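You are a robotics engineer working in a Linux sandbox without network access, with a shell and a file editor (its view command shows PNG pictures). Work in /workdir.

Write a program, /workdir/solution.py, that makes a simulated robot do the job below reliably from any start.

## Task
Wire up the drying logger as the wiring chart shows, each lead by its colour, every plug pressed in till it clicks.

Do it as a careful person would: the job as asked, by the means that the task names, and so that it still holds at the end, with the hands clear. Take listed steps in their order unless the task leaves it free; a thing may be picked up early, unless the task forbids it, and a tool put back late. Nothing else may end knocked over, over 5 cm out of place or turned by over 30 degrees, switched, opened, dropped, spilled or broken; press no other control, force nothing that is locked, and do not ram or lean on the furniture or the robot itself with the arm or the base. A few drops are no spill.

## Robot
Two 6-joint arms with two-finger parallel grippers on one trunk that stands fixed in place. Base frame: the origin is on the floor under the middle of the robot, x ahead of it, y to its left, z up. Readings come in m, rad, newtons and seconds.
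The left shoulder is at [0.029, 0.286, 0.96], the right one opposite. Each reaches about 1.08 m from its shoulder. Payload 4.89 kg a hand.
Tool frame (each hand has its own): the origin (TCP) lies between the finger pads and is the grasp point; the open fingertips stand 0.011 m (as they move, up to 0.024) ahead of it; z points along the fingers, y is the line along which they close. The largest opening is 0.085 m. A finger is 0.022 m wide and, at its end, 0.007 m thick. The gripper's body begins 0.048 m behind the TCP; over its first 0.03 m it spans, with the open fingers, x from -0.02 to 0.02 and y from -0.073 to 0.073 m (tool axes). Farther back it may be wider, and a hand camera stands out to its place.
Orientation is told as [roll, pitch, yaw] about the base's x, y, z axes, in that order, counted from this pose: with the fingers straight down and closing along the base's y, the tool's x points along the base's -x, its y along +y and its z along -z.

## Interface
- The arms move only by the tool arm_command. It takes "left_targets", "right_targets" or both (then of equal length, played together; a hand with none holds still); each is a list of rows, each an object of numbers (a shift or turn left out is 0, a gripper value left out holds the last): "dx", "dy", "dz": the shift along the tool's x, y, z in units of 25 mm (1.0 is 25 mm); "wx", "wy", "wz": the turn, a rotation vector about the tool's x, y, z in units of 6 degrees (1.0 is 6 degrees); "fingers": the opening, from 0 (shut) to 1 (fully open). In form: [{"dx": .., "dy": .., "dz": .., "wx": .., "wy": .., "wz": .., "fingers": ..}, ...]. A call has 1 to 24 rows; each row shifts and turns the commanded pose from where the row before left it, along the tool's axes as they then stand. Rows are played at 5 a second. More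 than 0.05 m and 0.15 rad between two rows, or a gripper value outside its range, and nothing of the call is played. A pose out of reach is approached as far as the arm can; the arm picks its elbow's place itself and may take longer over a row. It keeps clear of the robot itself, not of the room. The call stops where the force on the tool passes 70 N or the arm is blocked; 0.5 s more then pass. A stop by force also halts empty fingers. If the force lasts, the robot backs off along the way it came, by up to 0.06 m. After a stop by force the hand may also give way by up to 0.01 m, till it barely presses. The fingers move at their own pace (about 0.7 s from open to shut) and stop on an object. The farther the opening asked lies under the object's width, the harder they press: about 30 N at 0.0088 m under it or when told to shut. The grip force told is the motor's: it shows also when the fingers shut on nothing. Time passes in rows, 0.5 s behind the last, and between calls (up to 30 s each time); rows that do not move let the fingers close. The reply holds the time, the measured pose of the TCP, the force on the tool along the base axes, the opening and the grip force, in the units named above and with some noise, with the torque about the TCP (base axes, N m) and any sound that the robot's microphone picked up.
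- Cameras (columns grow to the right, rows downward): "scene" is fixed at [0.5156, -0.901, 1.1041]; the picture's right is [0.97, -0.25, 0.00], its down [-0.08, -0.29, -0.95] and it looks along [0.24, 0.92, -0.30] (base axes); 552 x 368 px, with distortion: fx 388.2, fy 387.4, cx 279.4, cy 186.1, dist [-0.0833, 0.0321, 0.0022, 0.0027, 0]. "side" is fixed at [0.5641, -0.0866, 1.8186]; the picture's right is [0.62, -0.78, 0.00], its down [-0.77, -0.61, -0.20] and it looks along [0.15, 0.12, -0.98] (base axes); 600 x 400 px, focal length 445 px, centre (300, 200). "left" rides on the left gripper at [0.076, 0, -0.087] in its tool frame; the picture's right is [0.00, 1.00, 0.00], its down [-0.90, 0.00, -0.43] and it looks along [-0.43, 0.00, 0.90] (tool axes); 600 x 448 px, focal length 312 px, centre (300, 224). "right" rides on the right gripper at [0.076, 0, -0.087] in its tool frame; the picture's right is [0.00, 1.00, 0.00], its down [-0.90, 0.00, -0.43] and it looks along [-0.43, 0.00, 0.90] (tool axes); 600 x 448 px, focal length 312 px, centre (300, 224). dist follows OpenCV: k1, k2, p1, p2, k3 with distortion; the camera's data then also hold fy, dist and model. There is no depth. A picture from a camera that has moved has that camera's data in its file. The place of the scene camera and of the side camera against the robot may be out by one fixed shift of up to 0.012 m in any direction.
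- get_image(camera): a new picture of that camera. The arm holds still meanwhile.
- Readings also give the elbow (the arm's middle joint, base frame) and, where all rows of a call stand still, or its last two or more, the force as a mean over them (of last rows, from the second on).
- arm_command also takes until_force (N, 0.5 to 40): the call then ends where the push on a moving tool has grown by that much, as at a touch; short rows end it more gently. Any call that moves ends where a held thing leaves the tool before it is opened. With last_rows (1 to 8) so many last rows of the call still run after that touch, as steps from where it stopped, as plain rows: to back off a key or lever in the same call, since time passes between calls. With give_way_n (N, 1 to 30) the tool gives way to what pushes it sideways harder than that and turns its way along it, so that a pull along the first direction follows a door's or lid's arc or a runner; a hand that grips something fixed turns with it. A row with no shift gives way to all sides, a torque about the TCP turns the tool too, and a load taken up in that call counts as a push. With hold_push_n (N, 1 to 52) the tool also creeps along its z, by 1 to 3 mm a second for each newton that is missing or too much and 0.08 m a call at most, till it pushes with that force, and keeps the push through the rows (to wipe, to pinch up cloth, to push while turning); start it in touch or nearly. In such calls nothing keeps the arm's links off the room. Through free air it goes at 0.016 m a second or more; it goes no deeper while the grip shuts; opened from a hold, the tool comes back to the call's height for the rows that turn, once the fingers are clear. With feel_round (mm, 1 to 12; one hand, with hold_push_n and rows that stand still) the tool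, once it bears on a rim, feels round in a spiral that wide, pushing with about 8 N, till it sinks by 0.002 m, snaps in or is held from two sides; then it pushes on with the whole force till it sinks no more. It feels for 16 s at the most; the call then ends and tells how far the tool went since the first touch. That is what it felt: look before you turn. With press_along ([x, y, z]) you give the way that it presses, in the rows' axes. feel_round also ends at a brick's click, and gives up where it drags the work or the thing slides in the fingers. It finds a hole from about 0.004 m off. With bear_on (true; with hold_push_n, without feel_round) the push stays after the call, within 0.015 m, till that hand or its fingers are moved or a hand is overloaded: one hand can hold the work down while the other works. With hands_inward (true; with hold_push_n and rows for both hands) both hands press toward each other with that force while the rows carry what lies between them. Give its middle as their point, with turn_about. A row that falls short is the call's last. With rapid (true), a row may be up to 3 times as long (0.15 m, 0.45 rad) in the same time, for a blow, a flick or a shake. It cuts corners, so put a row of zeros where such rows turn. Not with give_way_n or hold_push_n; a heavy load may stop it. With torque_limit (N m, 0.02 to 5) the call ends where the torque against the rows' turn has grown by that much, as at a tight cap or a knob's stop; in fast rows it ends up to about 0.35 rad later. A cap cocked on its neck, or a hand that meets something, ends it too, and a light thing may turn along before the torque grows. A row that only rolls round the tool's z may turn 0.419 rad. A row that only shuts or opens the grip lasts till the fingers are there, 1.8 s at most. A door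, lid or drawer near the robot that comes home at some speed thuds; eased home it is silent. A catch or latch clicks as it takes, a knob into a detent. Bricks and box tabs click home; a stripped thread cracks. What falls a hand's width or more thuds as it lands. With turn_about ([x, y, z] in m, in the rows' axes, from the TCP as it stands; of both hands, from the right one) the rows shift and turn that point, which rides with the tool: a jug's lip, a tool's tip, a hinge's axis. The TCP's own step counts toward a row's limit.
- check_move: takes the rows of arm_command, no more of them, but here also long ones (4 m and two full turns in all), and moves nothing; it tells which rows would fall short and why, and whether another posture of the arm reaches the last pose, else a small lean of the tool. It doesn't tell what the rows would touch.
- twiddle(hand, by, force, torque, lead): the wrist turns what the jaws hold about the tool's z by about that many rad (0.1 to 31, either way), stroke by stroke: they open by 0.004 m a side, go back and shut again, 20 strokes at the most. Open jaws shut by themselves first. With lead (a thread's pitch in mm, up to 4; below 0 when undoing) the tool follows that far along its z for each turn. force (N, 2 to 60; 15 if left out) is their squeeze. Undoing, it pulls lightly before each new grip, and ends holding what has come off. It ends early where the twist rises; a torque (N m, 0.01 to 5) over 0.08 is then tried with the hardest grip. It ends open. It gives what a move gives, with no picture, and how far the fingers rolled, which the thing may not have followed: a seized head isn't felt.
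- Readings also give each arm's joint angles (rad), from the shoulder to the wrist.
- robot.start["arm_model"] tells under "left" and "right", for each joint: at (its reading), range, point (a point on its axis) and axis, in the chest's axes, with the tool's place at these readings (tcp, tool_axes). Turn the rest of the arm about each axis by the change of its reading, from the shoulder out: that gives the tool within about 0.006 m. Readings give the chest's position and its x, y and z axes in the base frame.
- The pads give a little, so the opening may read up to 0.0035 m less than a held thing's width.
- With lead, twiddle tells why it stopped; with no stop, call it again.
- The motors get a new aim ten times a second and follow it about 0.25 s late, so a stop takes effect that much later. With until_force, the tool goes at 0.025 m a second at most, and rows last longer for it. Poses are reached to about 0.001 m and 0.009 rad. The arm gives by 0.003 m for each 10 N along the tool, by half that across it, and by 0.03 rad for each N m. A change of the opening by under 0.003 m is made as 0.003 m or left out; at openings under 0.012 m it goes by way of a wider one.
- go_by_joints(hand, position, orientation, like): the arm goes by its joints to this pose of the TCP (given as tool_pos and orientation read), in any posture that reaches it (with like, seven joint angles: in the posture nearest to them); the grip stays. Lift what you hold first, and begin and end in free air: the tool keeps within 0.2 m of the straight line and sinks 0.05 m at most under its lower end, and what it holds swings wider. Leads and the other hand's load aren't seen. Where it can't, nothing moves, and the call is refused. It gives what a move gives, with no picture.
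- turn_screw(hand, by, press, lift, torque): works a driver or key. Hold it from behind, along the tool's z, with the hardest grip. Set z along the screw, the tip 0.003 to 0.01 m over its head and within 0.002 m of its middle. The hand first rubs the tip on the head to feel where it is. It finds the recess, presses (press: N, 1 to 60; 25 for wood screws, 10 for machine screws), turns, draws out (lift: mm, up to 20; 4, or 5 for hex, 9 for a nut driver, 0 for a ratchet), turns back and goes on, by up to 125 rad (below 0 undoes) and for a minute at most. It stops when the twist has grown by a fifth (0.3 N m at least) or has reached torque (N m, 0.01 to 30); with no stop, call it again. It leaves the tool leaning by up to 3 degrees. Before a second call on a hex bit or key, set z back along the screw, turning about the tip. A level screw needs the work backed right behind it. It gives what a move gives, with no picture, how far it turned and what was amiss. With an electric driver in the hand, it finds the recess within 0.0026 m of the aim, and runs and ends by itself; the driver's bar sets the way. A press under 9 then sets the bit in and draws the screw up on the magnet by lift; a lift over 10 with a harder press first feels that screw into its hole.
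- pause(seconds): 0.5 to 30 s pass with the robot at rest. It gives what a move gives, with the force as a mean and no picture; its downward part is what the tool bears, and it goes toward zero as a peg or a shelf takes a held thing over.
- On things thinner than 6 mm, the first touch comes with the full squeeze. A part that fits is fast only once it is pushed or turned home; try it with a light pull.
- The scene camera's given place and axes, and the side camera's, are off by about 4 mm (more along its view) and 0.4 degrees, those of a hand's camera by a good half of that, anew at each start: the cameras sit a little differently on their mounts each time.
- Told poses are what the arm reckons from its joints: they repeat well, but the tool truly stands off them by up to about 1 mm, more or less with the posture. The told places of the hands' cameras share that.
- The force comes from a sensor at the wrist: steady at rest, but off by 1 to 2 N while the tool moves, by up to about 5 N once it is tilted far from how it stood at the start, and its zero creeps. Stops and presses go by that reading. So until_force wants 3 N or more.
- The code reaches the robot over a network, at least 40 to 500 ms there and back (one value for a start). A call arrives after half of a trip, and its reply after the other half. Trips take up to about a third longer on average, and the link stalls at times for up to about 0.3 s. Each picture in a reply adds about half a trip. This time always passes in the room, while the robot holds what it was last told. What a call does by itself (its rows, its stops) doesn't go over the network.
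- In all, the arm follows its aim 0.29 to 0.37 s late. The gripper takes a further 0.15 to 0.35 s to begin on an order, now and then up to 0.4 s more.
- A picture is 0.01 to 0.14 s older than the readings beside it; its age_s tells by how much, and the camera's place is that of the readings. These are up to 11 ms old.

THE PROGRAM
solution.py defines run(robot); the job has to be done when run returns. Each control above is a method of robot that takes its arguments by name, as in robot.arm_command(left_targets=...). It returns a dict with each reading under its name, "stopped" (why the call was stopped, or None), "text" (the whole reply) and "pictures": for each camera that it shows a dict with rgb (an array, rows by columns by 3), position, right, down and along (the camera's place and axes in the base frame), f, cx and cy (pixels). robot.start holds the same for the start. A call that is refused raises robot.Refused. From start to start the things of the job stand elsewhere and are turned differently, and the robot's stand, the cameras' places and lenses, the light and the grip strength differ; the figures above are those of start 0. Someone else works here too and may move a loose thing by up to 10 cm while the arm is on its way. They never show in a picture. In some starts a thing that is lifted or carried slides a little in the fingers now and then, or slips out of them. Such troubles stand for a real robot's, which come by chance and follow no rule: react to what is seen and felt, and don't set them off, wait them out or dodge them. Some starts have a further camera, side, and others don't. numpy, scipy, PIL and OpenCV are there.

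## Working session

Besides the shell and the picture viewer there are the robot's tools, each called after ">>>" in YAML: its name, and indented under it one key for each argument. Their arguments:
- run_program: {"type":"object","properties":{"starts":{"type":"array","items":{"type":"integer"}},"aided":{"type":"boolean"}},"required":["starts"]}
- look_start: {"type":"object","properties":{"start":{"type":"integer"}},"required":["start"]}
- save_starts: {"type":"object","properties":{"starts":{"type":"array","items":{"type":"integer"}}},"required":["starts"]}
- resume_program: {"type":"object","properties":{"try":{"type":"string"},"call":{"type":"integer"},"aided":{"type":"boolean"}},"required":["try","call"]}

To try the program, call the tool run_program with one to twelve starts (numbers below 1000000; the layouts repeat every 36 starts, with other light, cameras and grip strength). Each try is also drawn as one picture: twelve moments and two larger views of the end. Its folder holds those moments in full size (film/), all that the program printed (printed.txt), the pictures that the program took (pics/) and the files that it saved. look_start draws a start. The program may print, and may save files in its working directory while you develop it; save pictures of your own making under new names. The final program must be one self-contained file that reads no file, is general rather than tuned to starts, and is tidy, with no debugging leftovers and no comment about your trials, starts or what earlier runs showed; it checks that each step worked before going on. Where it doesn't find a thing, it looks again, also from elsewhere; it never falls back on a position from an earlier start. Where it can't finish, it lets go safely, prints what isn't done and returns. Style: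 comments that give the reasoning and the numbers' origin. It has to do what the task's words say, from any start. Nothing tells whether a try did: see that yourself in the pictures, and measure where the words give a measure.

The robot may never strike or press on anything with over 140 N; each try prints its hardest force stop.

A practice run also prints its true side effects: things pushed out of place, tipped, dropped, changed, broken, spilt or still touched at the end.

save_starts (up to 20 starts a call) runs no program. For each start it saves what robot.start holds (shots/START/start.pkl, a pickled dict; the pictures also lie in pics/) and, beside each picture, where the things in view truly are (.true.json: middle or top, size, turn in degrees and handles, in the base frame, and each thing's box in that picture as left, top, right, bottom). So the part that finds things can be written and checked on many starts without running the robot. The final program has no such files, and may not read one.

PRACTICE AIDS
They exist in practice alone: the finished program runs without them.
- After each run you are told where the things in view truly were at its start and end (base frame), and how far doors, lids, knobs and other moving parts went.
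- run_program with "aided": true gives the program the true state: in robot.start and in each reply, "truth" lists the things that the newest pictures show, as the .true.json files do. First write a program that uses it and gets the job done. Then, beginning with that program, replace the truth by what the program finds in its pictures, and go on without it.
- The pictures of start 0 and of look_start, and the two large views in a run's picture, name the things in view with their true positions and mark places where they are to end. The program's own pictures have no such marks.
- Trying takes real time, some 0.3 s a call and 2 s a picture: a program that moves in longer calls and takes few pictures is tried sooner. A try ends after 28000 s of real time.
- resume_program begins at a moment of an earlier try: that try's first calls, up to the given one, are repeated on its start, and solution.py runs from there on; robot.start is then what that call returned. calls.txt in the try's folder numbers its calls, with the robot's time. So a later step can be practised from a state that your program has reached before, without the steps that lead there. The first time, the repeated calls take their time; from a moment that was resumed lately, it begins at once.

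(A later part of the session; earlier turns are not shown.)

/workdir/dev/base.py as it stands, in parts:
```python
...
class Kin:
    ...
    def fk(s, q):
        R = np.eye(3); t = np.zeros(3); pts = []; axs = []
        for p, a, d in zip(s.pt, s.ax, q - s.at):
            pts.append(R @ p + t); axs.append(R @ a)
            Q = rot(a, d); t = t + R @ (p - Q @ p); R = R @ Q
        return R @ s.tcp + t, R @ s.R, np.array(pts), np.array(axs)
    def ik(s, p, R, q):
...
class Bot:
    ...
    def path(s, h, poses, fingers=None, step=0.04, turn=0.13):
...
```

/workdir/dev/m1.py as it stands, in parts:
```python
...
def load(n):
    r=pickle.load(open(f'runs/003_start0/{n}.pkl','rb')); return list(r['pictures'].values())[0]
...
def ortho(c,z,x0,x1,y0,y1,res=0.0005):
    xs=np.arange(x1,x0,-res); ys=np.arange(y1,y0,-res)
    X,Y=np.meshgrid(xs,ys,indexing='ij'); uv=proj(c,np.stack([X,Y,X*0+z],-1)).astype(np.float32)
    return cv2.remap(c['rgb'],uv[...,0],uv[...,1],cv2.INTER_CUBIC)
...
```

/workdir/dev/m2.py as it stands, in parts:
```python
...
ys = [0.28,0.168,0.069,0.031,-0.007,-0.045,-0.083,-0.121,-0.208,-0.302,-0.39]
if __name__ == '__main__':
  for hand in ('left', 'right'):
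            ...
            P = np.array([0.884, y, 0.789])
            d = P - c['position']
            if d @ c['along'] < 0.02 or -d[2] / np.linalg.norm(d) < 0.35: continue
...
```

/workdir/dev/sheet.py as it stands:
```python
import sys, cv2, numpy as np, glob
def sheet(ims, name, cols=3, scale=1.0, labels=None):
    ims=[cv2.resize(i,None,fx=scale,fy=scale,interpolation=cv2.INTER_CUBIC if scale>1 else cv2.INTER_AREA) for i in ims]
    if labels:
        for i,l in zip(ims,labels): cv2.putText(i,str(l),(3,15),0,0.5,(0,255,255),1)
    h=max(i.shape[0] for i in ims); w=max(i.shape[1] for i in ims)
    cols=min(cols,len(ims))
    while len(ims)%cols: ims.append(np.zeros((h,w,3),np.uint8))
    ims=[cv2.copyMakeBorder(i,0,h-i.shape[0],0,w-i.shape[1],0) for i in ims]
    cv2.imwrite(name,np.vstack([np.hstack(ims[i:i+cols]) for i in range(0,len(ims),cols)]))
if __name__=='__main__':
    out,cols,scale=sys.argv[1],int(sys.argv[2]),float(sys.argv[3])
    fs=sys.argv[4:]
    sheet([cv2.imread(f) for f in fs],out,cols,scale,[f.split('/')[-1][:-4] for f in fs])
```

View /workdir/v/a.png

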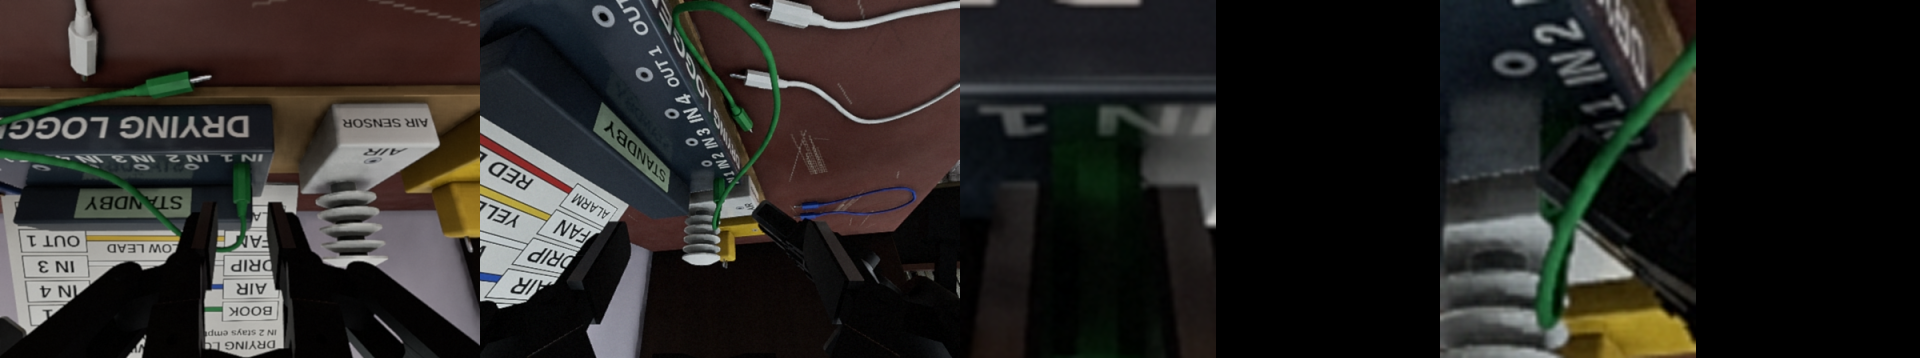

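```bash
cd /workdir; python3 -c "
import pickle
for i in range(36):
    d=pickle.load(open(f'shots/{i}/start.pkl','rb'))
    for h in ('left','right'):
        if max(map(abs,d[h+'_orientation']))>0.01 or i==6: print(i,h,d[h+'_orientation'],d[h+'_joint angles'])
"
mkdir -p src; cat > src/a_head.py <<'EOF'
import itertools

import cv2
import numpy as np
from scipy import ndimage
from scipy.optimize import least_squares
from scipy.spatial.transform import Rotation

SIDE = {'left': 1, 'right': -1}
OTHER = {'left': 'right', 'right': 'left'}
UP = np.array([0., 0., 1.])
deg = np.radians

EOF
cat > src/b_motion.py <<'EOF'

# ---------------------------------------------------------------- arms

FINGERS_DOWN = np.diag([-1., 1., -1.])
CAMERA_IN_TOOL = np.array([0.076, 0., -0.087])
ROLL_LIMIT = 3.054  # the last joint's range, from the arm model


def turn(axis, angle):
    return Rotation.from_rotvec(np.multiply(axis, angle)).as_matrix()


def heading(azimuth):
    return np.array([np.cos(azimuth), np.sin(azimuth), 0.])


def wrap(angle):
    return (angle + np.pi) % (2 * np.pi) - np.pi


def axes_of(aim):
    """Tool axes of an aim [x, y, z, azimuth, lean, roll].

    The fingers lean from straight down toward the azimuth. At roll 0 the camera rides under the
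    leaning hand, at roll +-pi on top of it. Aims are interpolated number by number, so the sign
    of the roll decides which way round the wrist goes.
    """
    azimuth, lean, roll = aim[3:]
    return turn(UP, azimuth) @ turn([0, -1, 0], lean) @ FINGERS_DOWN @ turn(UP, roll)


def aim_at(place, azimuth, lean, roll, point=(0., 0., 0.)):
    """The aim that puts a point given in tool axes at a place."""
    aim = np.r_[place, azimuth, lean, roll].astype(float)
    aim[:3] -= axes_of(aim) @ point
    return aim


def raised(aim, height):
    return aim + [0, 0, height, 0, 0, 0]


class Posture:
    """Where the links of an arm are at an aim, in closed form; lengths from the arm model."""

    def __init__(self, hand, aim):
        mirror = np.array([1., SIDE[hand], 1.])
        aim = aim * np.r_[mirror, SIDE[hand], 1, SIDE[hand]]  # the right arm mirrors the left
        tcp, (x, y, z) = aim[:3], axes_of(aim).T
        shoulder = np.array([0.06, 0.42, 0.96])
        wrist = tcp - 0.242 * z
        dx, dy = (wrist - shoulder)[:2]
        plane = np.arctan2(dy, dx) + np.arcsin(0.134 / np.hypot(dx, dy))
        outward = heading(plane + np.pi / 2)
        link = np.cross(z, outward)
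        self.bend = np.linalg.norm(link)  # 0 at the wrist's singularity
        link /= self.bend
        unrolled = axes_of(aim * [1, 1, 1, 1, 1, 0])[:, 1]
        self.roll = np.arctan2(-unrolled @ link, unrolled @ np.cross(link, z)) - aim[5]
        knuckle = wrist - 0.1 * link
        forearm = knuckle + 0.127 * outward
        self.stretch = np.linalg.norm(forearm - shoulder)
        way = (forearm - shoulder) / self.stretch
        along = min(0.425, (0.425 ** 2 - 0.392 ** 2 + self.stretch ** 2) / (2 * self.stretch))
        elbow = shoulder + along * way + np.sqrt(0.425 ** 2 - along ** 2) * np.cross(way, outward)
        # Balls that cover the hand (opened a third) and the arm; radii estimated from pictures.
        balls = [(tcp + 0.004 * z, 0.03), (tcp - 0.05 * z, 0.05), (tcp - 0.1 * z, 0.05),
                 (tcp + 0.085 * x - 0.098 * z, 0.034), (tcp + 0.05 * x - 0.11 * z, 0.025),
                 (tcp - 0.15 * z, 0.045), (tcp - 0.2 * z, 0.045), (wrist - 0.015 * z, 0.058),
                 (wrist - 0.05 * link, 0.048), (knuckle - 0.015 * link, 0.058),
                 (knuckle + 0.06 * outward, 0.048), (forearm - 0.015 * outward, 0.058)]
        balls += [(forearm + k * (elbow - forearm), 0.055) for k in np.linspace(0.15, 1, 6)]
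        self.centres = np.array([centre for centre, _ in balls]) * mirror
        self.radii = np.array([radius for _, radius in balls])

    def reachable(self):
        return self.stretch < 0.805 and self.bend > 0.3 and abs(self.roll) < ROLL_LIMIT - 0.02

    def gap(self, other):
        apart = np.linalg.norm(self.centres[:, None] - other.centres[None], axis=2)
        return (apart - self.radii[:, None] - other.radii[None]).min()


class Arms:
    """Moves the two hands along aims and keeps the newest readings."""

    def __init__(self, robot):
        self.robot = robot
        self.reading = robot.start
        self.aim = {}
        for hand in SIDE:
            place, axes = self.pose(hand)
            roll, lean, azimuth = 0., 0., np.arctan2(-axes[0, 1], axes[1, 1])
            self.aim[hand] = np.r_[place, azimuth, lean, roll]

    def pose(self, hand):
        told = Rotation.from_euler('xyz', self.reading[hand + '_orientation']).as_matrix()
        return np.array(self.reading[hand + '_tool_pos']), told @ FINGERS_DOWN

    def force(self, hand):
        return np.array(self.reading[hand + '_ft_force'])

    def opening(self, hand):
        return self.reading[hand + '_gripper_width']

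    def play(self, rows, **options):
        """Plays {hand: rows}; tells whether all rows ran."""
        count = len(next(iter(rows.values())))
        for first in range(0, count, 24):
            part = {hand + '_targets': r[first:first + 24] for hand, r in rows.items()}
            self.reading = self.robot.arm_command(**part, **options)
            if self.reading['stopped']:
                return False
        return True

    def go(self, *legs, pace=0.04, fingers=None, **options):
        """Goes through legs, each a {hand: aim}; pace is the longest row in metres.

        The rows start from the measured pose, which takes out what earlier moves left over.
        """
        hands = [hand for hand in SIDE if any(hand in leg for leg in legs)]
        poses = {hand: self.pose(hand) for hand in hands}
        rows = {hand: [] for hand in hands}
        for leg in legs:
            change = {hand: leg.get(hand, self.aim[hand]) - self.aim[hand] for hand in hands}
            count = int(np.ceil(max(max(np.linalg.norm(c[:3]) / pace, np.abs(c[3:]).sum() / 0.13, 1)
                                    for c in change.values())))
            for hand, step in itertools.product(hands, range(1, count + 1)):
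                aim = self.aim[hand] + change[hand] * step / count
                place, axes = poses[hand]
                poses[hand] = aim[:3], axes_of(aim)
                rows[hand].append(row_of(axes.T @ (aim[:3] - place), axes.T @ poses[hand][1], fingers))
            self.aim.update(leg)
        return self.play(rows, **options)

    def nudge(self, hand, shift, pace=0.002, **options):
        """Shifts the commanded pose; unlike go it keeps whatever the tool presses with."""
        count = int(np.ceil(np.linalg.norm(shift) / pace))
        step = self.pose(hand)[1].T @ shift / count
        done = self.play({hand: [row_of(step, np.eye(3))] * count}, **options)
        self.aim[hand] = np.r_[self.pose(hand)[0], self.aim[hand][3:]]
        return done

    def grip(self, hands, opening):
        self.play({hand: [{'fingers': opening / 0.085}] for hand in hands})


def row_of(shift, rotation, opening=None):
    spin = np.degrees(Rotation.from_matrix(rotation).as_rotvec()) / 6
    row = dict(zip(('dx', 'dy', 'dz', 'wx', 'wy', 'wz'), map(float, np.r_[shift / 0.025, spin])))
    if opening is not None:
        row['fingers'] = opening / 0.085
    return row

EOF
cat > dev/t_kin.py <<'EOF'
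exec(open('dev/base.py').read()); exec(open('src/a_head.py').read()+open('src/b_motion.py').read())
d = pickle.load(open('shots/0/start.pkl','rb'))
np.set_printoptions(precision=3, suppress=True, linewidth=150)
for h in SIDE:
    k=Kin(d,h); s=SIDE[h]
    for aim in ([0.8,0.1*s,0.77,0.3*s,0.78,0.4*s],[0.86,-0.1*s,0.83,-0.6*s,0.78,-0.4*s]):
        aim=np.array(aim); q=k.ik(aim[:3],axes_of(aim),k.at); P=Posture(h,aim); print(q,P.roll,P.stretch,k.fk(q)[2][2],P.centres[-1])
EOF
python3 dev/t_kin.py
cat > dev/survey.py <<'EOF'
import pickle
def run(robot):
    a = Arms(robot); out = []
    def both(x, y, z, az, lean, roll):
        leg = {h: np.array([x, y * s, z, deg(az) * s, deg(lean), deg(roll) * s]) for h, s in SIDE.items()}
        P = [Posture(h, leg[h]) for h in SIDE]
        assert P[0].reachable() and P[0].gap(P[1]) > 0.02, (P[0].stretch, P[0].roll, P[0].gap(P[1]))
        return leg
    def snap():
        for h in SIDE:
            r = robot.get_image(camera=h); out.append((h, r))
    a.go(both(0.73, 0.22, 1.05, 0, 0, 0)); snap()
    a.go(both(0.83, 0.28, 0.93, 0, 0, 0)); snap()
    a.go(both(0.80, 0.13, 0.93, -20, 25, 0)); snap()
    a.go(both(0.78, 0.2, 0.93, 0, 45, 90), both(0.78, 0.2, 0.91, 5, 45, 180)); snap()
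    a.go(both(0.80, 0.14, 0.84, 0, 45, 180), fingers=0.028); snap()
    pickle.dump(out, open('survey.pkl', 'wb'))
EOF
cat src/a_head.py src/b_motion.py dev/survey.py > solution.py; python3 - <<'EOF'
exec(open('/workdir/solution.py').read())
for x,y,z,az,lean,roll in [(0.73, 0.22, 1.05, 0, 0, 0),(0.83, 0.28, 0.93, 0, 0, 0),(0.80, 0.13, 0.93, -20, 25, 0),(0.78, 0.2, 0.93, 0, 45, 90),(0.78, 0.2, 0.91, 5, 45, 180),(0.80, 0.14, 0.84, 0, 45, 180)]:
    leg = {h: np.array([x, y * s, z, deg(az) * s, deg(lean), deg(roll) * s]) for h, s in SIDE.items()}
    P = [Posture(h, leg[h]) for h in SIDE]; print(P[0].reachable(),P[0].stretch, P[0].roll, P[0].gap(P[1]))
EOF
```

```text
6 left [0.0, 0.0, 0.0] [-0.899, -0.284, 0.0, 2.131, 1.845, 1.571, -0.899]
6 right [0.0, 0.0, 0.0] [0.188, 0.185, 0.0, 1.693, 1.878, 1.571, 0.188]
[0.374 0.992 1.497 3.147 2.025 0.116] 0.11612656231691043 0.5989075535925605 [0.388 0.284 1.192] [0.39  0.287 1.192]
[0.399 1.095 1.078 2.943 1.43  0.257] 0.25650508199824595 0.7012544989005595 [0.405 0.267 1.154] [0.407 0.27  1.155]
[0.373 0.991 1.497 3.147 2.025 0.116] 0.11612656231691043 0.5989075535925605 [ 0.388 -0.284  1.192] [ 0.39  -0.287  1.192]
[0.399 1.095 1.078 2.943 1.43  0.256] 0.25650508199824595 0.7012544989005595 [ 0.405 -0.267  1.155] [ 0.407 -0.27   1.155]
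True 0.6737701985928913 0.09725021205881973 0.324
True 0.7037923282510095 0.007786774341574326 0.444
True 0.6068668336006902 -0.15130812518123857 0.1744543958452599
True 0.5098148028948932 -1.4624608752143071 0.28400000000000003
True 0.5131207406581378 -2.9519296644381114 0.25232299380786327
True 0.5483207662179971 -2.967015967849676 0.16400000000000003
```

>>> run_program:
  starts: [2,3,19,28,34,35]
  aided: true

```text
start 2: the program ran to its end; ended at 18 s after 16 calls; force stops 0; side effects: none; picture: runs/008_start2/film.png
truly, at the start (base frame, m): green lead middle [0.634, 0.134, 0.744]; green plug middle [0.752, 0.149, 0.747], turned -98.0 degrees; green plug middle [0.744, 0.091, 0.746], turned -97.0 degrees; blue lead middle [0.654, 0.268, 0.743]; blue plug middle [0.77, 0.287, 0.746], turned -95.0 degrees; blue plug middle [0.765, 0.231, 0.746], turned -95.0 degrees; white lead middle [0.711, 0.088, 0.743]; white plug middle [0.824, 0.055, 0.746], turned -120.0 degrees; white plug middle [0.796, 0.007, 0.746], turned -120.0 degrees; yellow lead middle [0.615, -0.272, 0.742]; yellow plug middle [0.733, -0.263, 0.746], turned -100.0 degrees; yellow plug middle [0.724, -0.318, 0.746], turned -100.0 degrees; red lead middle [0.614, -0.085, 0.742]; red plug middle [0.731, -0.098, 0.746], turned -110.0 degrees; red plug middle [0.712, -0.15, 0.746], turned -110.0 degrees
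truly, at the end (base frame, m): green lead middle [0.634, 0.134, 0.744]; green plug middle [0.752, 0.149, 0.747], turned -98.0 degrees; green plug middle [0.744, 0.091, 0.746], turned -97.0 degrees; blue lead middle [0.654, 0.268, 0.743]; blue plug middle [0.77, 0.287, 0.746], turned -95.0 degrees; blue plug middle [0.765, 0.231, 0.746], turned -95.0 degrees; white lead middle [0.711, 0.088, 0.743]; white plug middle [0.824, 0.055, 0.746], turned -120.0 degrees; white plug middle [0.796, 0.007, 0.746], turned -120.0 degrees; yellow lead middle [0.615, -0.272, 0.742]; yellow plug middle [0.733, -0.263, 0.746], turned -100.0 degrees; yellow plug middle [0.724, -0.318, 0.746], turned -100.0 degrees; red lead middle [0.614, -0.085, 0.742]; red plug middle [0.731, -0.098, 0.746], turned -110.0 degrees; red plug middle [0.712, -0.15, 0.746], turned -110.0 degrees; wiring chart middle [1.121, 0.094, 0.873], turned -87.0 degrees

start 3: the program ran to its end; ended at 18 s after 16 calls; force stops 0; side effects: none; picture: runs/008_start3/film.png
truly, at the start (base frame, m): green lead middle [0.626, 0.084, 0.742]; green plug middle [0.733, 0.133, 0.746], turned -79.0 degrees; green plug middle [0.743, 0.079, 0.746], turned -79.0 degrees; blue lead middle [0.679, 0.346, 0.743]; blue plug middle [0.792, 0.377, 0.746], turned -88.0 degrees; blue plug middle [0.794, 0.321, 0.746], turned -88.0 degrees; white lead middle [0.702, 0.109, 0.744]; white plug middle [0.815, 0.134, 0.746], turned -84.0 degrees; white plug middle [0.821, 0.079, 0.746], turned -84.0 degrees; yellow lead middle [0.653, -0.288, 0.743]; yellow plug middle [0.76, -0.238, 0.746], turned -79.0 degrees; yellow plug middle [0.77, -0.293, 0.746], turned -79.0 degrees; red lead middle [0.699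, -0.06, 0.743]; red plug middle [0.808, -0.106, 0.746], turned -127.0 degrees; red plug middle [0.774, -0.151, 0.746], turned -127.0 degrees
truly, at the end (base frame, m): green lead middle [0.626, 0.084, 0.742]; green plug middle [0.733, 0.133, 0.746], turned -79.0 degrees; green plug middle [0.743, 0.079, 0.746], turned -79.0 degrees; blue lead middle [0.679, 0.346, 0.743]; blue plug middle [0.792, 0.377, 0.746], turned -88.0 degrees; blue plug middle [0.794, 0.321, 0.746], turned -88.0 degrees; white lead middle [0.702, 0.109, 0.744]; white plug middle [0.815, 0.134, 0.746], turned -84.0 degrees; white plug middle [0.821, 0.079, 0.746], turned -84.0 degrees; yellow lead middle [0.653, -0.288, 0.743]; yellow plug middle [0.76, -0.238, 0.746], turned -79.0 degrees; yellow plug middle [0.77, -0.293, 0.746], turned -79.0 degrees; red lead middle [0.699, -0.06, 0.743]; red plug middle [0.808, -0.106, 0.746], turned -127.0 degrees; red plug middle [0.774, -0.151, 0.746], turned -127.0 degrees; wiring chart middle [1.127, -0.017, 0.873], turned -89.0 degrees

start 19: the program ran to its end; ended at 20 s after 16 calls; force stops 0; side effects: none; picture: runs/008_start19/film.png
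truly, at the start (base frame, m): green lead middle [0.697, 0.145, 0.744]; green plug middle [0.813, 0.162, 0.746], turned -94.0 degrees; green plug middle [0.809, 0.107, 0.747], turned -94.0 degrees; blue lead middle [0.629, 0.345, 0.742]; blue plug middle [0.747, 0.339, 0.746], turned -107.0 degrees; blue plug middle [0.73, 0.286, 0.746], turned -107.0 degrees; white lead middle [0.711, 0.098, 0.743]; white plug middle [0.821, 0.051, 0.746], turned -127.0 degrees; white plug middle [0.783, 0.008, 0.746], turned -124.0 degrees; yellow lead middle [0.683, -0.267, 0.744]; yellow plug middle [0.796, -0.304, 0.746], turned -120.0 degrees; yellow plug middle [0.767, -0.35, 0.746], turned -121.0 degrees; red lead middle [0.646, -0.158, 0.743]; red plug middle [0.735, -0.079, 0.746], turned -61.0 degrees; red plug middle [0.759, -0.13, 0.746], turned -61.0 degrees
truly, at the end (base frame, m): green lead middle [0.697, 0.145, 0.744]; green plug middle [0.813, 0.162, 0.746], turned -94.0 degrees; green plug middle [0.809, 0.107, 0.747], turned -94.0 degrees; blue lead middle [0.629, 0.345, 0.742]; blue plug middle [0.747, 0.339, 0.746], turned -107.0 degrees; blue plug middle [0.73, 0.286, 0.746], turned -107.0 degrees; white lead middle [0.711, 0.098, 0.743]; white plug middle [0.821, 0.051, 0.746], turned -127.0 degrees; white plug middle [0.783, 0.008, 0.746], turned -124.0 degrees; yellow lead middle [0.683, -0.267, 0.744]; yellow plug middle [0.796, -0.304, 0.746], turned -120.0 degrees; yellow plug middle [0.767, -0.35, 0.746], turned -121.0 degrees; red lead middle [0.646, -0.158, 0.743]; red plug middle [0.735, -0.079, 0.746], turned -61.0 degrees; red plug middle [0.759, -0.13, 0.746], turned -61.0 degrees; wiring chart middle [1.173, -0.074, 0.873], turned -90.0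 degrees

start 28: the program ran to its end; ended at 16 s after 16 calls; force stops 0; side effects: none; picture: runs/008_start28/film.png
truly, at the start (base frame, m): green lead middle [0.702, 0.167, 0.743]; green plug middle [0.807, 0.221, 0.746], turned -76.0 degrees; green plug middle [0.82, 0.167, 0.746], turned -76.0 degrees; blue lead middle [0.711, 0.368, 0.743]; blue plug middle [0.825, 0.341, 0.746], turned -118.0 degrees; blue plug middle [0.799, 0.291, 0.746], turned -117.0 degrees; white lead middle [0.687, 0.007, 0.743]; white plug middle [0.802, -0.018, 0.746], turned -116.0 degrees; white plug middle [0.778, -0.068, 0.746], turned -116.0 degrees; yellow lead middle [0.706, -0.262, 0.743]; yellow plug middle [0.822, -0.284, 0.746], turned -114.0 degrees; yellow plug middle [0.799, -0.334, 0.746], turned -114.0 degrees; red lead middle [0.687, -0.161, 0.744]; red plug middle [0.805, -0.166, 0.746], turned -105.0 degrees; red plug middle [0.79, -0.22, 0.747], turned -108.0 degrees
truly, at the end (base frame, m): green lead middle [0.702, 0.167, 0.743]; green plug middle [0.807, 0.221, 0.746], turned -76.0 degrees; green plug middle [0.82, 0.167, 0.746], turned -76.0 degrees; blue lead middle [0.711, 0.368, 0.743]; blue plug middle [0.825, 0.341, 0.746], turned -118.0 degrees; blue plug middle [0.799, 0.291, 0.746], turned -117.0 degrees; white lead middle [0.687, 0.007, 0.743]; white plug middle [0.802, -0.018, 0.746], turned -116.0 degrees; white plug middle [0.778, -0.068, 0.746], turned -116.0 degrees; yellow lead middle [0.706, -0.262, 0.743]; yellow plug middle [0.822, -0.284, 0.746], turned -114.0 degrees; yellow plug middle [0.799, -0.334, 0.746], turned -114.0 degrees; red lead middle [0.687, -0.161, 0.744]; red plug middle [0.805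, -0.166, 0.746], turned -105.0 degrees; red plug middle [0.79, -0.22, 0.747], turned -108.0 degrees; wiring chart middle [1.133, 0.021, 0.873], turned -84.0 degrees

start 34: the program ran to its end; ended at 19 s after 16 calls; force stops 0; side effects: none; picture: runs/008_start34/film.png
truly, at the start (base frame, m): green lead middle [0.642, 0.134, 0.743]; green plug middle [0.74, 0.199, 0.746], turned -70.0 degrees; green plug middle [0.759, 0.147, 0.746], turned -70.0 degrees; blue lead middle [0.604, 0.273, 0.741]; blue plug middle [0.719, 0.296, 0.746], turned -92.0 degrees; blue plug middle [0.717, 0.241, 0.746], turned -92.0 degrees; white lead middle [0.68, -0.059, 0.743]; white plug middle [0.773, 0.013, 0.746], turned -66.0 degrees; white plug middle [0.796, -0.038, 0.746], turned -66.0 degrees; yellow lead middle [0.699, -0.285, 0.743]; yellow plug middle [0.8, -0.224, 0.746], turned -73.0 degrees; yellow plug middle [0.816, -0.277, 0.746], turned -73.0 degrees; red lead middle [0.659, -0.114, 0.744]; red plug middle [0.773, -0.094, 0.747], turned -95.0 degrees; red plug middle [0.775, -0.151, 0.746], turned -92.0 degrees
truly, at the end (base frame, m): green lead middle [0.642, 0.134, 0.743]; green plug middle [0.74, 0.199, 0.746], turned -70.0 degrees; green plug middle [0.759, 0.147, 0.746], turned -70.0 degrees; blue lead middle [0.604, 0.273, 0.741]; blue plug middle [0.719, 0.296, 0.746], turned -92.0 degrees; blue plug middle [0.717, 0.241, 0.746], turned -92.0 degrees; white lead middle [0.68, -0.059, 0.743]; white plug middle [0.773, 0.013, 0.746], turned -66.0 degrees; white plug middle [0.796, -0.038, 0.746], turned -66.0 degrees; yellow lead middle [0.699, -0.285, 0.743]; yellow plug middle [0.8, -0.224, 0.746], turned -73.0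 degrees; yellow plug middle [0.816, -0.277, 0.746], turned -73.0 degrees; red lead middle [0.659, -0.114, 0.744]; red plug middle [0.773, -0.094, 0.747], turned -95.0 degrees; red plug middle [0.775, -0.151, 0.746], turned -92.0 degrees; wiring chart middle [1.154, 0.079, 0.873], turned -83.0 degrees

start 35: the program ran to its end; ended at 17 s after 16 calls; force stops 0; side effects: none; picture: runs/008_start35/film.png
truly, at the start (base frame, m): green lead middle [0.703, 0.14, 0.743]; green plug middle [0.801, 0.204, 0.747], turned -73.0 degrees; green plug middle [0.823, 0.15, 0.746], turned -72.0 degrees; blue lead middle [0.704, 0.21, 0.744]; blue plug middle [0.78, 0.299, 0.746], turned -53.0 degrees; blue plug middle [0.814, 0.255, 0.746], turned -55.0 degrees; white lead middle [0.689, 0.011, 0.743]; white plug middle [0.803, 0.041, 0.746], turned -89.0 degrees; white plug middle [0.804, -0.015, 0.746], turned -89.0 degrees; yellow lead middle [0.679, -0.353, 0.743]; yellow plug middle [0.793, -0.324, 0.746], turned -90.0 degrees; yellow plug middle [0.793, -0.38, 0.746], turned -90.0 degrees; red lead middle [0.658, -0.203, 0.743]; red plug middle [0.74, -0.118, 0.746], turned -57.0 degrees; red plug middle [0.77, -0.165, 0.746], turned -57.0 degrees
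truly, at the end (base frame, m): green lead middle [0.703, 0.14, 0.743]; green plug middle [0.801, 0.204, 0.747], turned -73.0 degrees; green plug middle [0.823, 0.15, 0.746], turned -72.0 degrees; blue lead middle [0.704, 0.21, 0.744]; blue plug middle [0.78, 0.299, 0.746], turned -53.0 degrees; blue plug middle [0.814, 0.255, 0.746], turned -55.0 degrees; white lead middle [0.689, 0.011, 0.743]; white plug middle [0.803, 0.041, 0.746], turned -89.0 degrees; white plug middle [0.804, -0.015, 0.746], turned -89.0 degrees; yellow lead middle [0.679, -0.353, 0.743]; yellow plug middle [0.793, -0.324, 0.746], turned -90.0 degrees; yellow plug middle [0.793, -0.38, 0.746], turned -90.0 degrees; red lead middle [0.658, -0.203, 0.743]; red plug middle [0.74, -0.118, 0.746], turned -57.0 degrees; red plug middle [0.77, -0.165, 0.746], turned -57.0 degrees; wiring chart middle [1.131, -0.107, 0.873], turned -92.0 degrees
```

```bash
cd /workdir; ls runs; cat > dev/m3.py <<'EOF'
exec(open('dev/m1.py').read().split("if __name__")[0])
import sys; sys.path.insert(0,'dev')
from sheet import sheet
ims=[]
for i in range(36):
    d=pickle.load(open(f'shots/{i}/start.pkl','rb'))
    L=ortho(d['pictures']['left'],0.745,0.55,0.88,-0.66,0.66,0.0025); R=ortho(d['pictures']['right'],0.745,0.55,0.88,-0.66,0.66,0.0025)
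    w=L.shape[1]//2
    ims.append(np.hstack([L[:,:w],R[:,w:]])[...,::-1].copy())
sheet(ims,'v/a.png',3,1,list(range(36)))
EOF
python3 dev/m3.py
```

```text
003_start0
004_start0
005_start0
006_start0
007_start0
008_start19
008_start2
008_start28
008_start3
008_start34
008_start35
```

View /workdir/v/a.png

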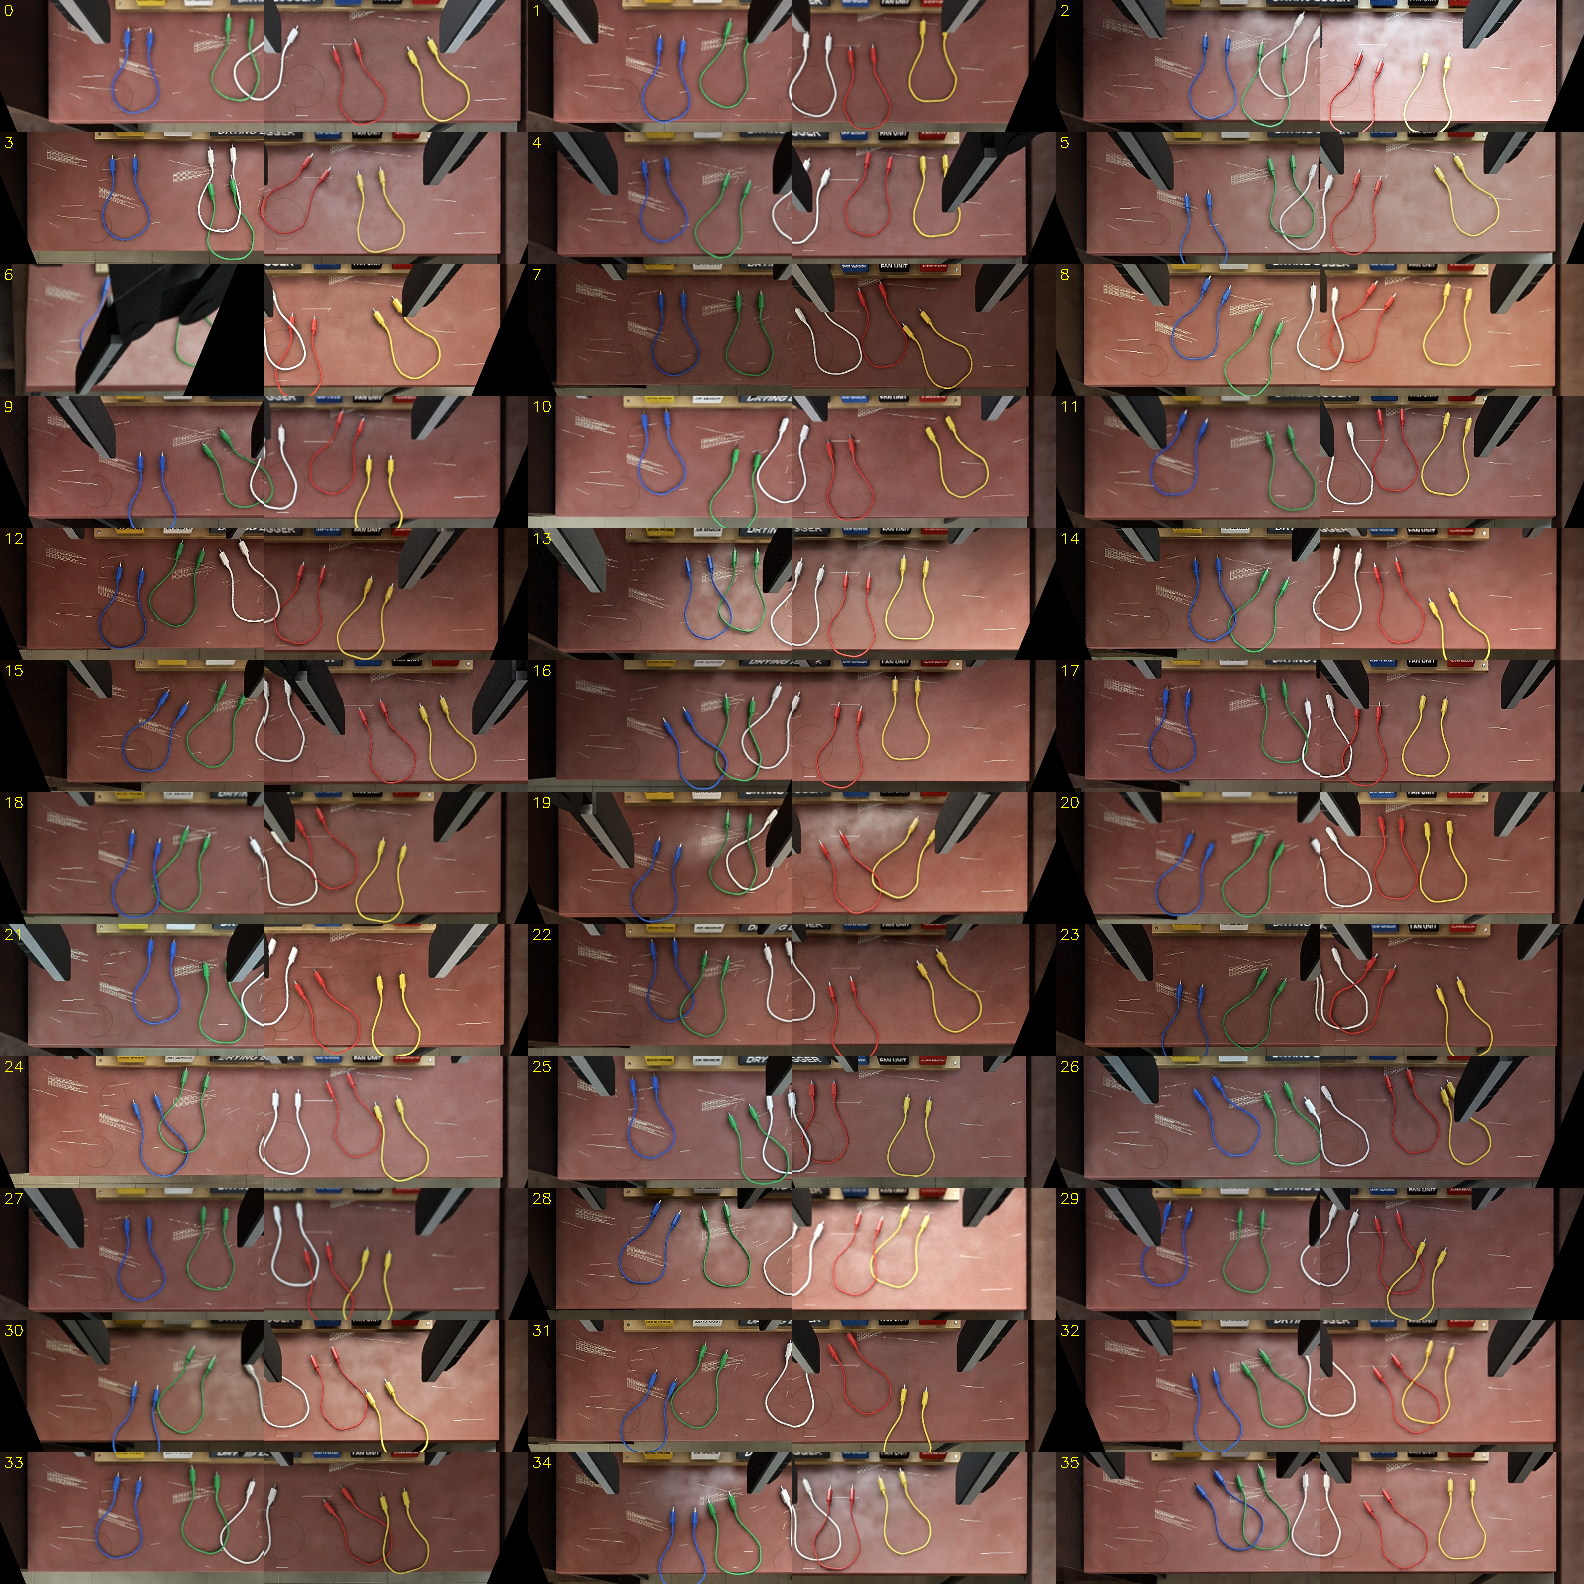

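```bash
cd /workdir; cat > src/c_camera.py <<'EOF'

# ---------------------------------------------------------------- pictures

class View:
    """One picture of a hand camera. `mount` is the camera's misfit: shift and turn in its axes."""

    def __init__(self, hand, picture, pose, mount):
        self.hand, self.pose, self.mount = hand, pose, mount
        self.rgb = picture['rgb'].astype(np.float32)
        self.told_place = np.array(picture['position'])
        self.told_axes = np.c_[picture['right'], picture['down'], picture['along']]
        self.focal, self.centre = picture['f'], np.array([picture['cx'], picture['cy']]) - 0.5

    def frame(self, mount=None):
        mount = self.mount if mount is None else mount
        return self.told_place + self.told_axes @ mount[:3], self.told_axes @ turn(mount[3:], 1)

    def project(self, points, mount=None):
        place, axes = self.frame(mount)
        local = (points - place) @ axes
        return self.centre + self.focal * local[..., :2] / np.maximum(local[..., 2:], 1e-3)

    def ray(self, pixel):
        way = self.frame()[1] @ np.r_[(pixel - self.centre) / self.focal, 1]
        return way / np.linalg.norm(way)

    def sample(self, points, image=None):
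        """The picture's values at a grid of points in space, and where they are in view."""
        pixels = self.project(points).astype(np.float32)
        image = self.rgb if image is None else image
        values = cv2.remap(image, pixels[..., 0], pixels[..., 1], cv2.INTER_LINEAR,
                           borderMode=cv2.BORDER_REPLICATE)
        inside = ((pixels > 1) & (pixels < np.array(image.shape[1::-1]) - 2)).all(axis=-1)
        return values, inside


def grid(origin, rows, columns, down=(1., 0., 0.), across=(0., 1., 0.)):
    return (np.asarray(origin) + np.multiply.outer(rows, down)[:, None]
            + np.multiply.outer(columns, across)[None])


def span(half, step):
    return np.arange(-round(half / step), round(half / step) + 1) * step


def peak(scores):
    """Row and column of the highest score, to a fraction of a cell, and that score."""
    cell = np.array(np.unravel_index(scores.argmax(), scores.shape))
    fine = cell.astype(float)
    for axis, step in enumerate(np.eye(2, dtype=int)):
        if 0 < cell[axis] < scores.shape[axis] - 1:
            before, at, after = (scores[tuple(cell + k * step)] for k in (-1, 0, 1))
            fine[axis] += 0.5 * (before - after) / min(before - 2 * at + after, -1e-9)
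    return fine, scores.max()

EOF
cat > src/d_board.py <<'EOF'

# ---------------------------------------------------------------- the board

# The labelled sockets, measured on the board: metres to the left of the logger's middle, and
# the height of the housing's top over the table.
SOCKETS = {'BOOK': (0.309, 0.045), 'AIR': (0.195, 0.045), 'IN 1': (0.095, 0.049),
           'IN 2': (0.057, 0.049), 'IN 3': (0.019, 0.049), 'IN 4': (-0.019, 0.049),
           'OUT 1': (-0.057, 0.049), 'OUT 2': (-0.095, 0.049), 'DRIP': (-0.18, 0.045),
           'FAN': (-0.275, 0.045), 'ALARM': (-0.37, 0.045)}
TABLE_GUESS = 0.74


def ring_scores(view, points, step):
    """How much each grid point looks like a socket: a 4 mm hole in a brighter 10 mm ring."""
    grey, inside = view.sample(points, view.rgb.mean(axis=2))
    radius = np.hypot(*np.meshgrid(span(0.004, step), span(0.004, step)))
    disc = (radius <= 0.0038).astype(np.float32)
    ring = np.clip((radius - 0.0012) / 0.0014, 0, 1).astype(np.float32)
    ring = (ring - np.average(ring, weights=disc)) * disc
    grey -= grey.mean()
    spread = cv2.filter2D(grey ** 2, -1, disc) - cv2.filter2D(grey, -1, disc) ** 2 / disc.sum()
    # The added 3 grey levels keep mere grain from scoring.
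    scores = cv2.filter2D(grey, -1, ring / np.linalg.norm(ring)) / np.sqrt(spread + 9 * disc.sum())
    return scores * cv2.erode(inside.astype(np.uint8), disc.astype(np.uint8), borderValue=0)


def find_ring(view, place, reach):
    """The socket within reach of a place, at that place's height, or None."""
    way = place - view.frame()[0]
    if way[2] > -0.28 * np.linalg.norm(way):  # too flat a view to show a ring
        return None
    step = 0.00025
    offsets = span(reach + 0.004, step)
    cell, score = peak(ring_scores(view, grid(place, offsets, offsets), step))
    shift = offsets[0] + cell * step
    return place + np.r_[shift, 0] if score > 0.88 and np.abs(shift).max() < reach - step else None


class Board:
    """The row of sockets and the hand cameras' misfits, fitted together to all rings seen."""

    def __init__(self):
        self.pose = None  # x, y of the logger's middle socket line, table height, turn
        self.mount = {hand: np.zeros(6) for hand in SIDE}
        self.sightings = []

    def socket(self, name, pose=None):
        pose = self.pose if pose is None else pose
        left, height = SOCKETS[name]
        return pose[:3] + left * heading(pose[3] + np.pi / 2) + height * UP

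    def locate(self, views):
        """Slides the row over the pictures till most sockets fall on rings."""
        step, xs, ys = 0.001, np.arange(0.72, 1.04, 0.001), np.arange(-0.62, 0.62, 0.001)
        points = grid([0, 0, TABLE_GUESS + 0.047], xs, ys)
        rings = np.max([ring_scores(view, points, step) for view in views], axis=0)
        # Widened by the cameras' error, so that both hands' pictures agree.
        rings = cv2.GaussianBlur(cv2.dilate(np.clip(rings - 0.6, 0, 1), np.ones((7, 7))), (0, 0), 1.5)
        best = 0
        for angle in deg(np.arange(-15, 15.1, 0.4)):
            total = sum(np.roll(rings, -np.round(left * heading(angle + np.pi / 2)[:2] / step).astype(int), (0, 1))
                        for left, _ in SOCKETS.values())
            cell, score = peak(total)
            if score > best:
                best, self.pose = score, np.r_[[xs[0], ys[0]] + cell * step, TABLE_GUESS, angle]
        return best

    def add(self, view, reach):
        for name in SOCKETS:
            ring = find_ring(view, self.socket(name), reach)
            if ring is not None:
                self.sightings.append((view, name, view.project(ring)))
EOF
cat > dev/t_board.py <<'EOF'
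import pickle,glob,time
exec(''.join(open(f).read() for f in sorted(glob.glob('src/[a-d]*.py'))))
np.set_printoptions(precision=4, suppress=True, linewidth=170)
def mkview(h,r,B):
    told = Rotation.from_euler('xyz', r[h + '_orientation']).as_matrix() @ FINGERS_DOWN
    return View(h,r['pictures'][h],(np.array(r[h+'_tool_pos']),told),B.mount[h])
if __name__=='__main__':
  for f in sorted(glob.glob('runs/008*/survey.pkl')):
    B=Board(); V=[mkview(h,r,B) for h,r in pickle.load(open(f,'rb'))]
    t=time.time(); sc=B.locate(V[:4]); print(f,sc,B.pose,time.time()-t)
    for v in V: B.add(v,0.009)
    names=list(SOCKETS); S0=np.array([B.socket(n) for n in names])
    def res(x):
        S=S0+x[12:].reshape(-1,3)
        return np.r_[np.ravel([(v.project(S[names.index(n)],x[:6] if v.hand=='left' else x[6:12])-uv)/0.4 for v,n,uv in B.sightings]),x[:12]/([0.002]*3+[0.004]*3+[0.002]*3+[0.004]*3),x[12:]/0.02]
    s=least_squares(res,np.zeros(45),loss='soft_l1',x_scale=0.001)
    S=S0+s.x[12:].reshape(-1,3); c=S[2:8].mean(0); d=S[0]-S[-1]; d[2]=0; d/=np.linalg.norm(d)
    print(len(B.sightings),'rms',np.sqrt(np.mean(s.fun[:2*len(B.sightings)]**2))*0.4,s.x[:12]*1000)
    print(np.round(np.array([(S-c)@d,(S-c)@np.cross(d,UP),S[:,2]-0.74])*1000,1))
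EOF
python3 dev/t_board.py
```

```text
Traceback (most recent call last):
  File "/workdir/dev/t_board.py", line 9, in <module>
    B=Board(); V=[mkview(h,r,B) for h,r in pickle.load(open(f,'rb'))]
                  ~~~~~~^^^^^^^
  File "/workdir/dev/t_board.py", line 5, in mkview
    told = Rotation.from_euler('xyz', r[h + '_orientation']).as_matrix() @ FINGERS_DOWN
                                      ~^^^^^^^^^^^^^^^^^^^^
KeyError: 'left_orientation'
```

```bash
cd /workdir; python3 - <<'EOF'
import pickle,glob
exec(''.join(open(f).read() for f in sorted(glob.glob('src/[a-d]*.py'))))
np.set_printoptions(precision=4, suppress=True, linewidth=170)
d=pickle.load(open('runs/008_start2/survey.pkl','rb')); print(d[0][1].keys())
for i in range(6):
    r=pickle.load(open(f'shots/{i}/start.pkl','rb'))
    for h in SIDE:
        R=Rotation.from_euler('xyz', r[h + '_orientation']).as_matrix() @ FINGERS_DOWN; c=r['pictures'][h]
        print(i,h,R.T@(c['position']-r[h+'_tool_pos']),R.T@c['along'],R.T@c['right'],c['f'])
EOF
sed -i "s/^    told = .*//; s/(np.array(r\[h+'_tool_pos'\]),told)/None/" dev/t_board.py; python3 dev/t_board.py
```

```text
dict_keys(['stopped', 'text', 'taken', 'truth', 'pictures'])
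0 left [ 0.0753  0.0005 -0.0868] [-0.4307  0.0002  0.9025] [-0.0003  1.     -0.0004] 311.5
0 right [ 0.0765  0.0012 -0.0873] [-0.4304  0.0008  0.9027] [-0.0003  1.     -0.001 ] 311.5
1 left [ 0.0755  0.0005 -0.087 ] [-0.4305 -0.0008  0.9026] [-0.0004  1.      0.0006] 311.5
1 right [ 0.0762  0.0016 -0.0872] [-0.43   -0.0014  0.9028] [-0.0016  1.      0.0008] 311.5
2 left [ 0.0753  0.0009 -0.0868] [-0.4303  0.001   0.9027] [ 0.0005  1.     -0.001 ] 311.5
2 right [ 0.0765  0.0015 -0.0872] [-0.4312  0.0002  0.9022] [ 0.0002  1.     -0.0002] 311.5
3 left [ 0.0755  0.0009 -0.0866] [-0.4296  0.0006  0.9031] [ 0.0002  1.     -0.0005] 311.5
3 right [ 0.0764  0.0015 -0.0873] [-0.429  -0.0007  0.9034] [-0.0009  1.      0.0003] 311.5
4 left [ 0.0753  0.0005 -0.0867] [-0.4302  0.0018  0.9028] [-0.0017  1.     -0.0029] 311.5
4 right [ 0.0765  0.0015 -0.0872] [-0.43    0.0013  0.9028] [-0.0011  1.     -0.0019] 311.5
5 left [ 0.0756  0.0005 -0.0869] [-0.4303 -0.001   0.9026] [-0.0015  1.      0.0004] 311.5
5 right [ 0.0764  0.001  -0.0873] [-0.4303 -0.0006  0.9027] [-0.0002  1.      0.0006] 311.5
runs/008_start19/survey.pkl 3.4268262 [0.8862 0.0207 0.74   0.0035] 0.2631242275238037
67 rms 0.17302433094631278 [-0.808   0.5052 -3.0007 -0.6603 -0.3234  1.8887 -0.939  -0.7427 -3.4767  1.5946 -0.5586 -2.1601]
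[[ 310.   194.6   94.8   56.9   19.   -18.9  -56.9  -94.9 -179.9 -274.7 -369.3]
 [   0.6   -0.1   -0.2   -0.1   -0.    -0.     0.1    0.2    0.4    0.6    0.6]
 [  43.7   45.3   49.8   49.7   49.9   50.1   50.1   50.3   46.5   47.1   47.8]]
runs/008_start2/survey.pkl 2.6467779 [ 0.8874  0.0241  0.74   -0.0035] 0.25336551666259766
54 rms 0.1530321664650092 [ 0.6866 -1.7542  1.5262  1.1647 -1.9745 -1.1308 -2.4162  0.331   1.9403 -0.7512 -1.3818 -4.0311]
[[ 310.2  195.5   95.1   57.    19.   -19.1  -57.1  -94.9 -180.1 -275.4 -370.4]
 [  -0.5   -0.2    0.2   -0.    -0.    -0.     0.    -0.2   -0.4   -0.6   -0.5]
 [  47.3   46.6   49.8   49.8   50.    50.    49.8   49.9   46.    46.2   46.1]]
runs/008_start28/survey.pkl 2.704294 [ 0.885   0.0215  0.74   -0.0035] 0.22635626792907715
43 rms 0.22043707405826118 [-1.1335 -2.0454  3.6554  0.0858  1.3895  2.8432 -2.3376  0.3525 -2.8407 -1.162  -2.833   1.3162]
[[ 310.5  196.    95.5   57.    18.9  -19.1  -57.2  -95.2 -181.  -275.6 -369.9]
 [  -1.4   -0.2    0.3   -0.1   -0.1   -0.    -0.1   -0.     0.6   -1.8   -1.4]
 [  46.    44.5   48.2   48.5   48.6   48.4   48.5   48.4   43.4   45.5   46.2]]
runs/008_start3/survey.pkl 3.5737042 [ 0.886   0.0217  0.74   -0.0105] 0.2060105800628662
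66 rms 0.15023946539607919 [-0.515  -2.1932  0.6618  5.6768 -1.4097 -0.955  -1.9898  1.295   0.0526 -0.1464  2.8867  0.4539]
[[ 309.4  195.    95.    57.    19.   -19.   -57.1  -94.8 -180.  -275.1 -370.3]
 [  -0.3    0.3    0.     0.    -0.     0.    -0.1   -0.    -0.1   -0.4   -0.3]
 [  47.3   46.    49.8   49.7   49.7   49.7   49.8   49.5   45.3   45.8   45.4]]
runs/008_start34/survey.pkl 3.3183994 [ 0.8846  0.0235  0.74   -0.0035] 0.2391815185546875
60 rms 0.455937022069626 [-0.8355 -2.4513 -3.1336 -6.3873 -5.4147 -2.6705 -1.9007  2.4482 -1.1283  2.984  -0.8834 -6.8521]
[[ 310.5  195.2   95.    57.1   19.1  -18.8  -57.2  -95.1 -180.8 -275.1 -370.3]
 [   0.1    0.3   -0.2   -0.1   -0.1    0.2    0.2    0.     0.3   -0.5    0.1]
 [  44.    43.9   48.6   48.7   48.9   48.8   49.2   49.3   45.3   48.    45.9]]
runs/008_start35/survey.pkl 3.5104232 [0.8885 0.0208 0.74   0.0035] 0.2198619842529297
67 rms 0.1728061869608213 [-0.0885 -0.6582  1.9865  2.5035 -2.3467  3.9539 -1.7994 -2.3617 -3.8838  1.7635  0.8183  2.78  ]
[[ 310.4  195.7   95.3   57.1   19.   -19.1  -57.1  -95.2 -180.5 -275.9 -371.5]
 [  -0.3    0.1    0.1    0.1    0.     0.    -0.1   -0.2   -0.4   -0.5   -0.3]
 [  46.2   45.5   49.4   49.4   49.4   49.4   49.4   49.3   45.3   45.1   44.3]]
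```

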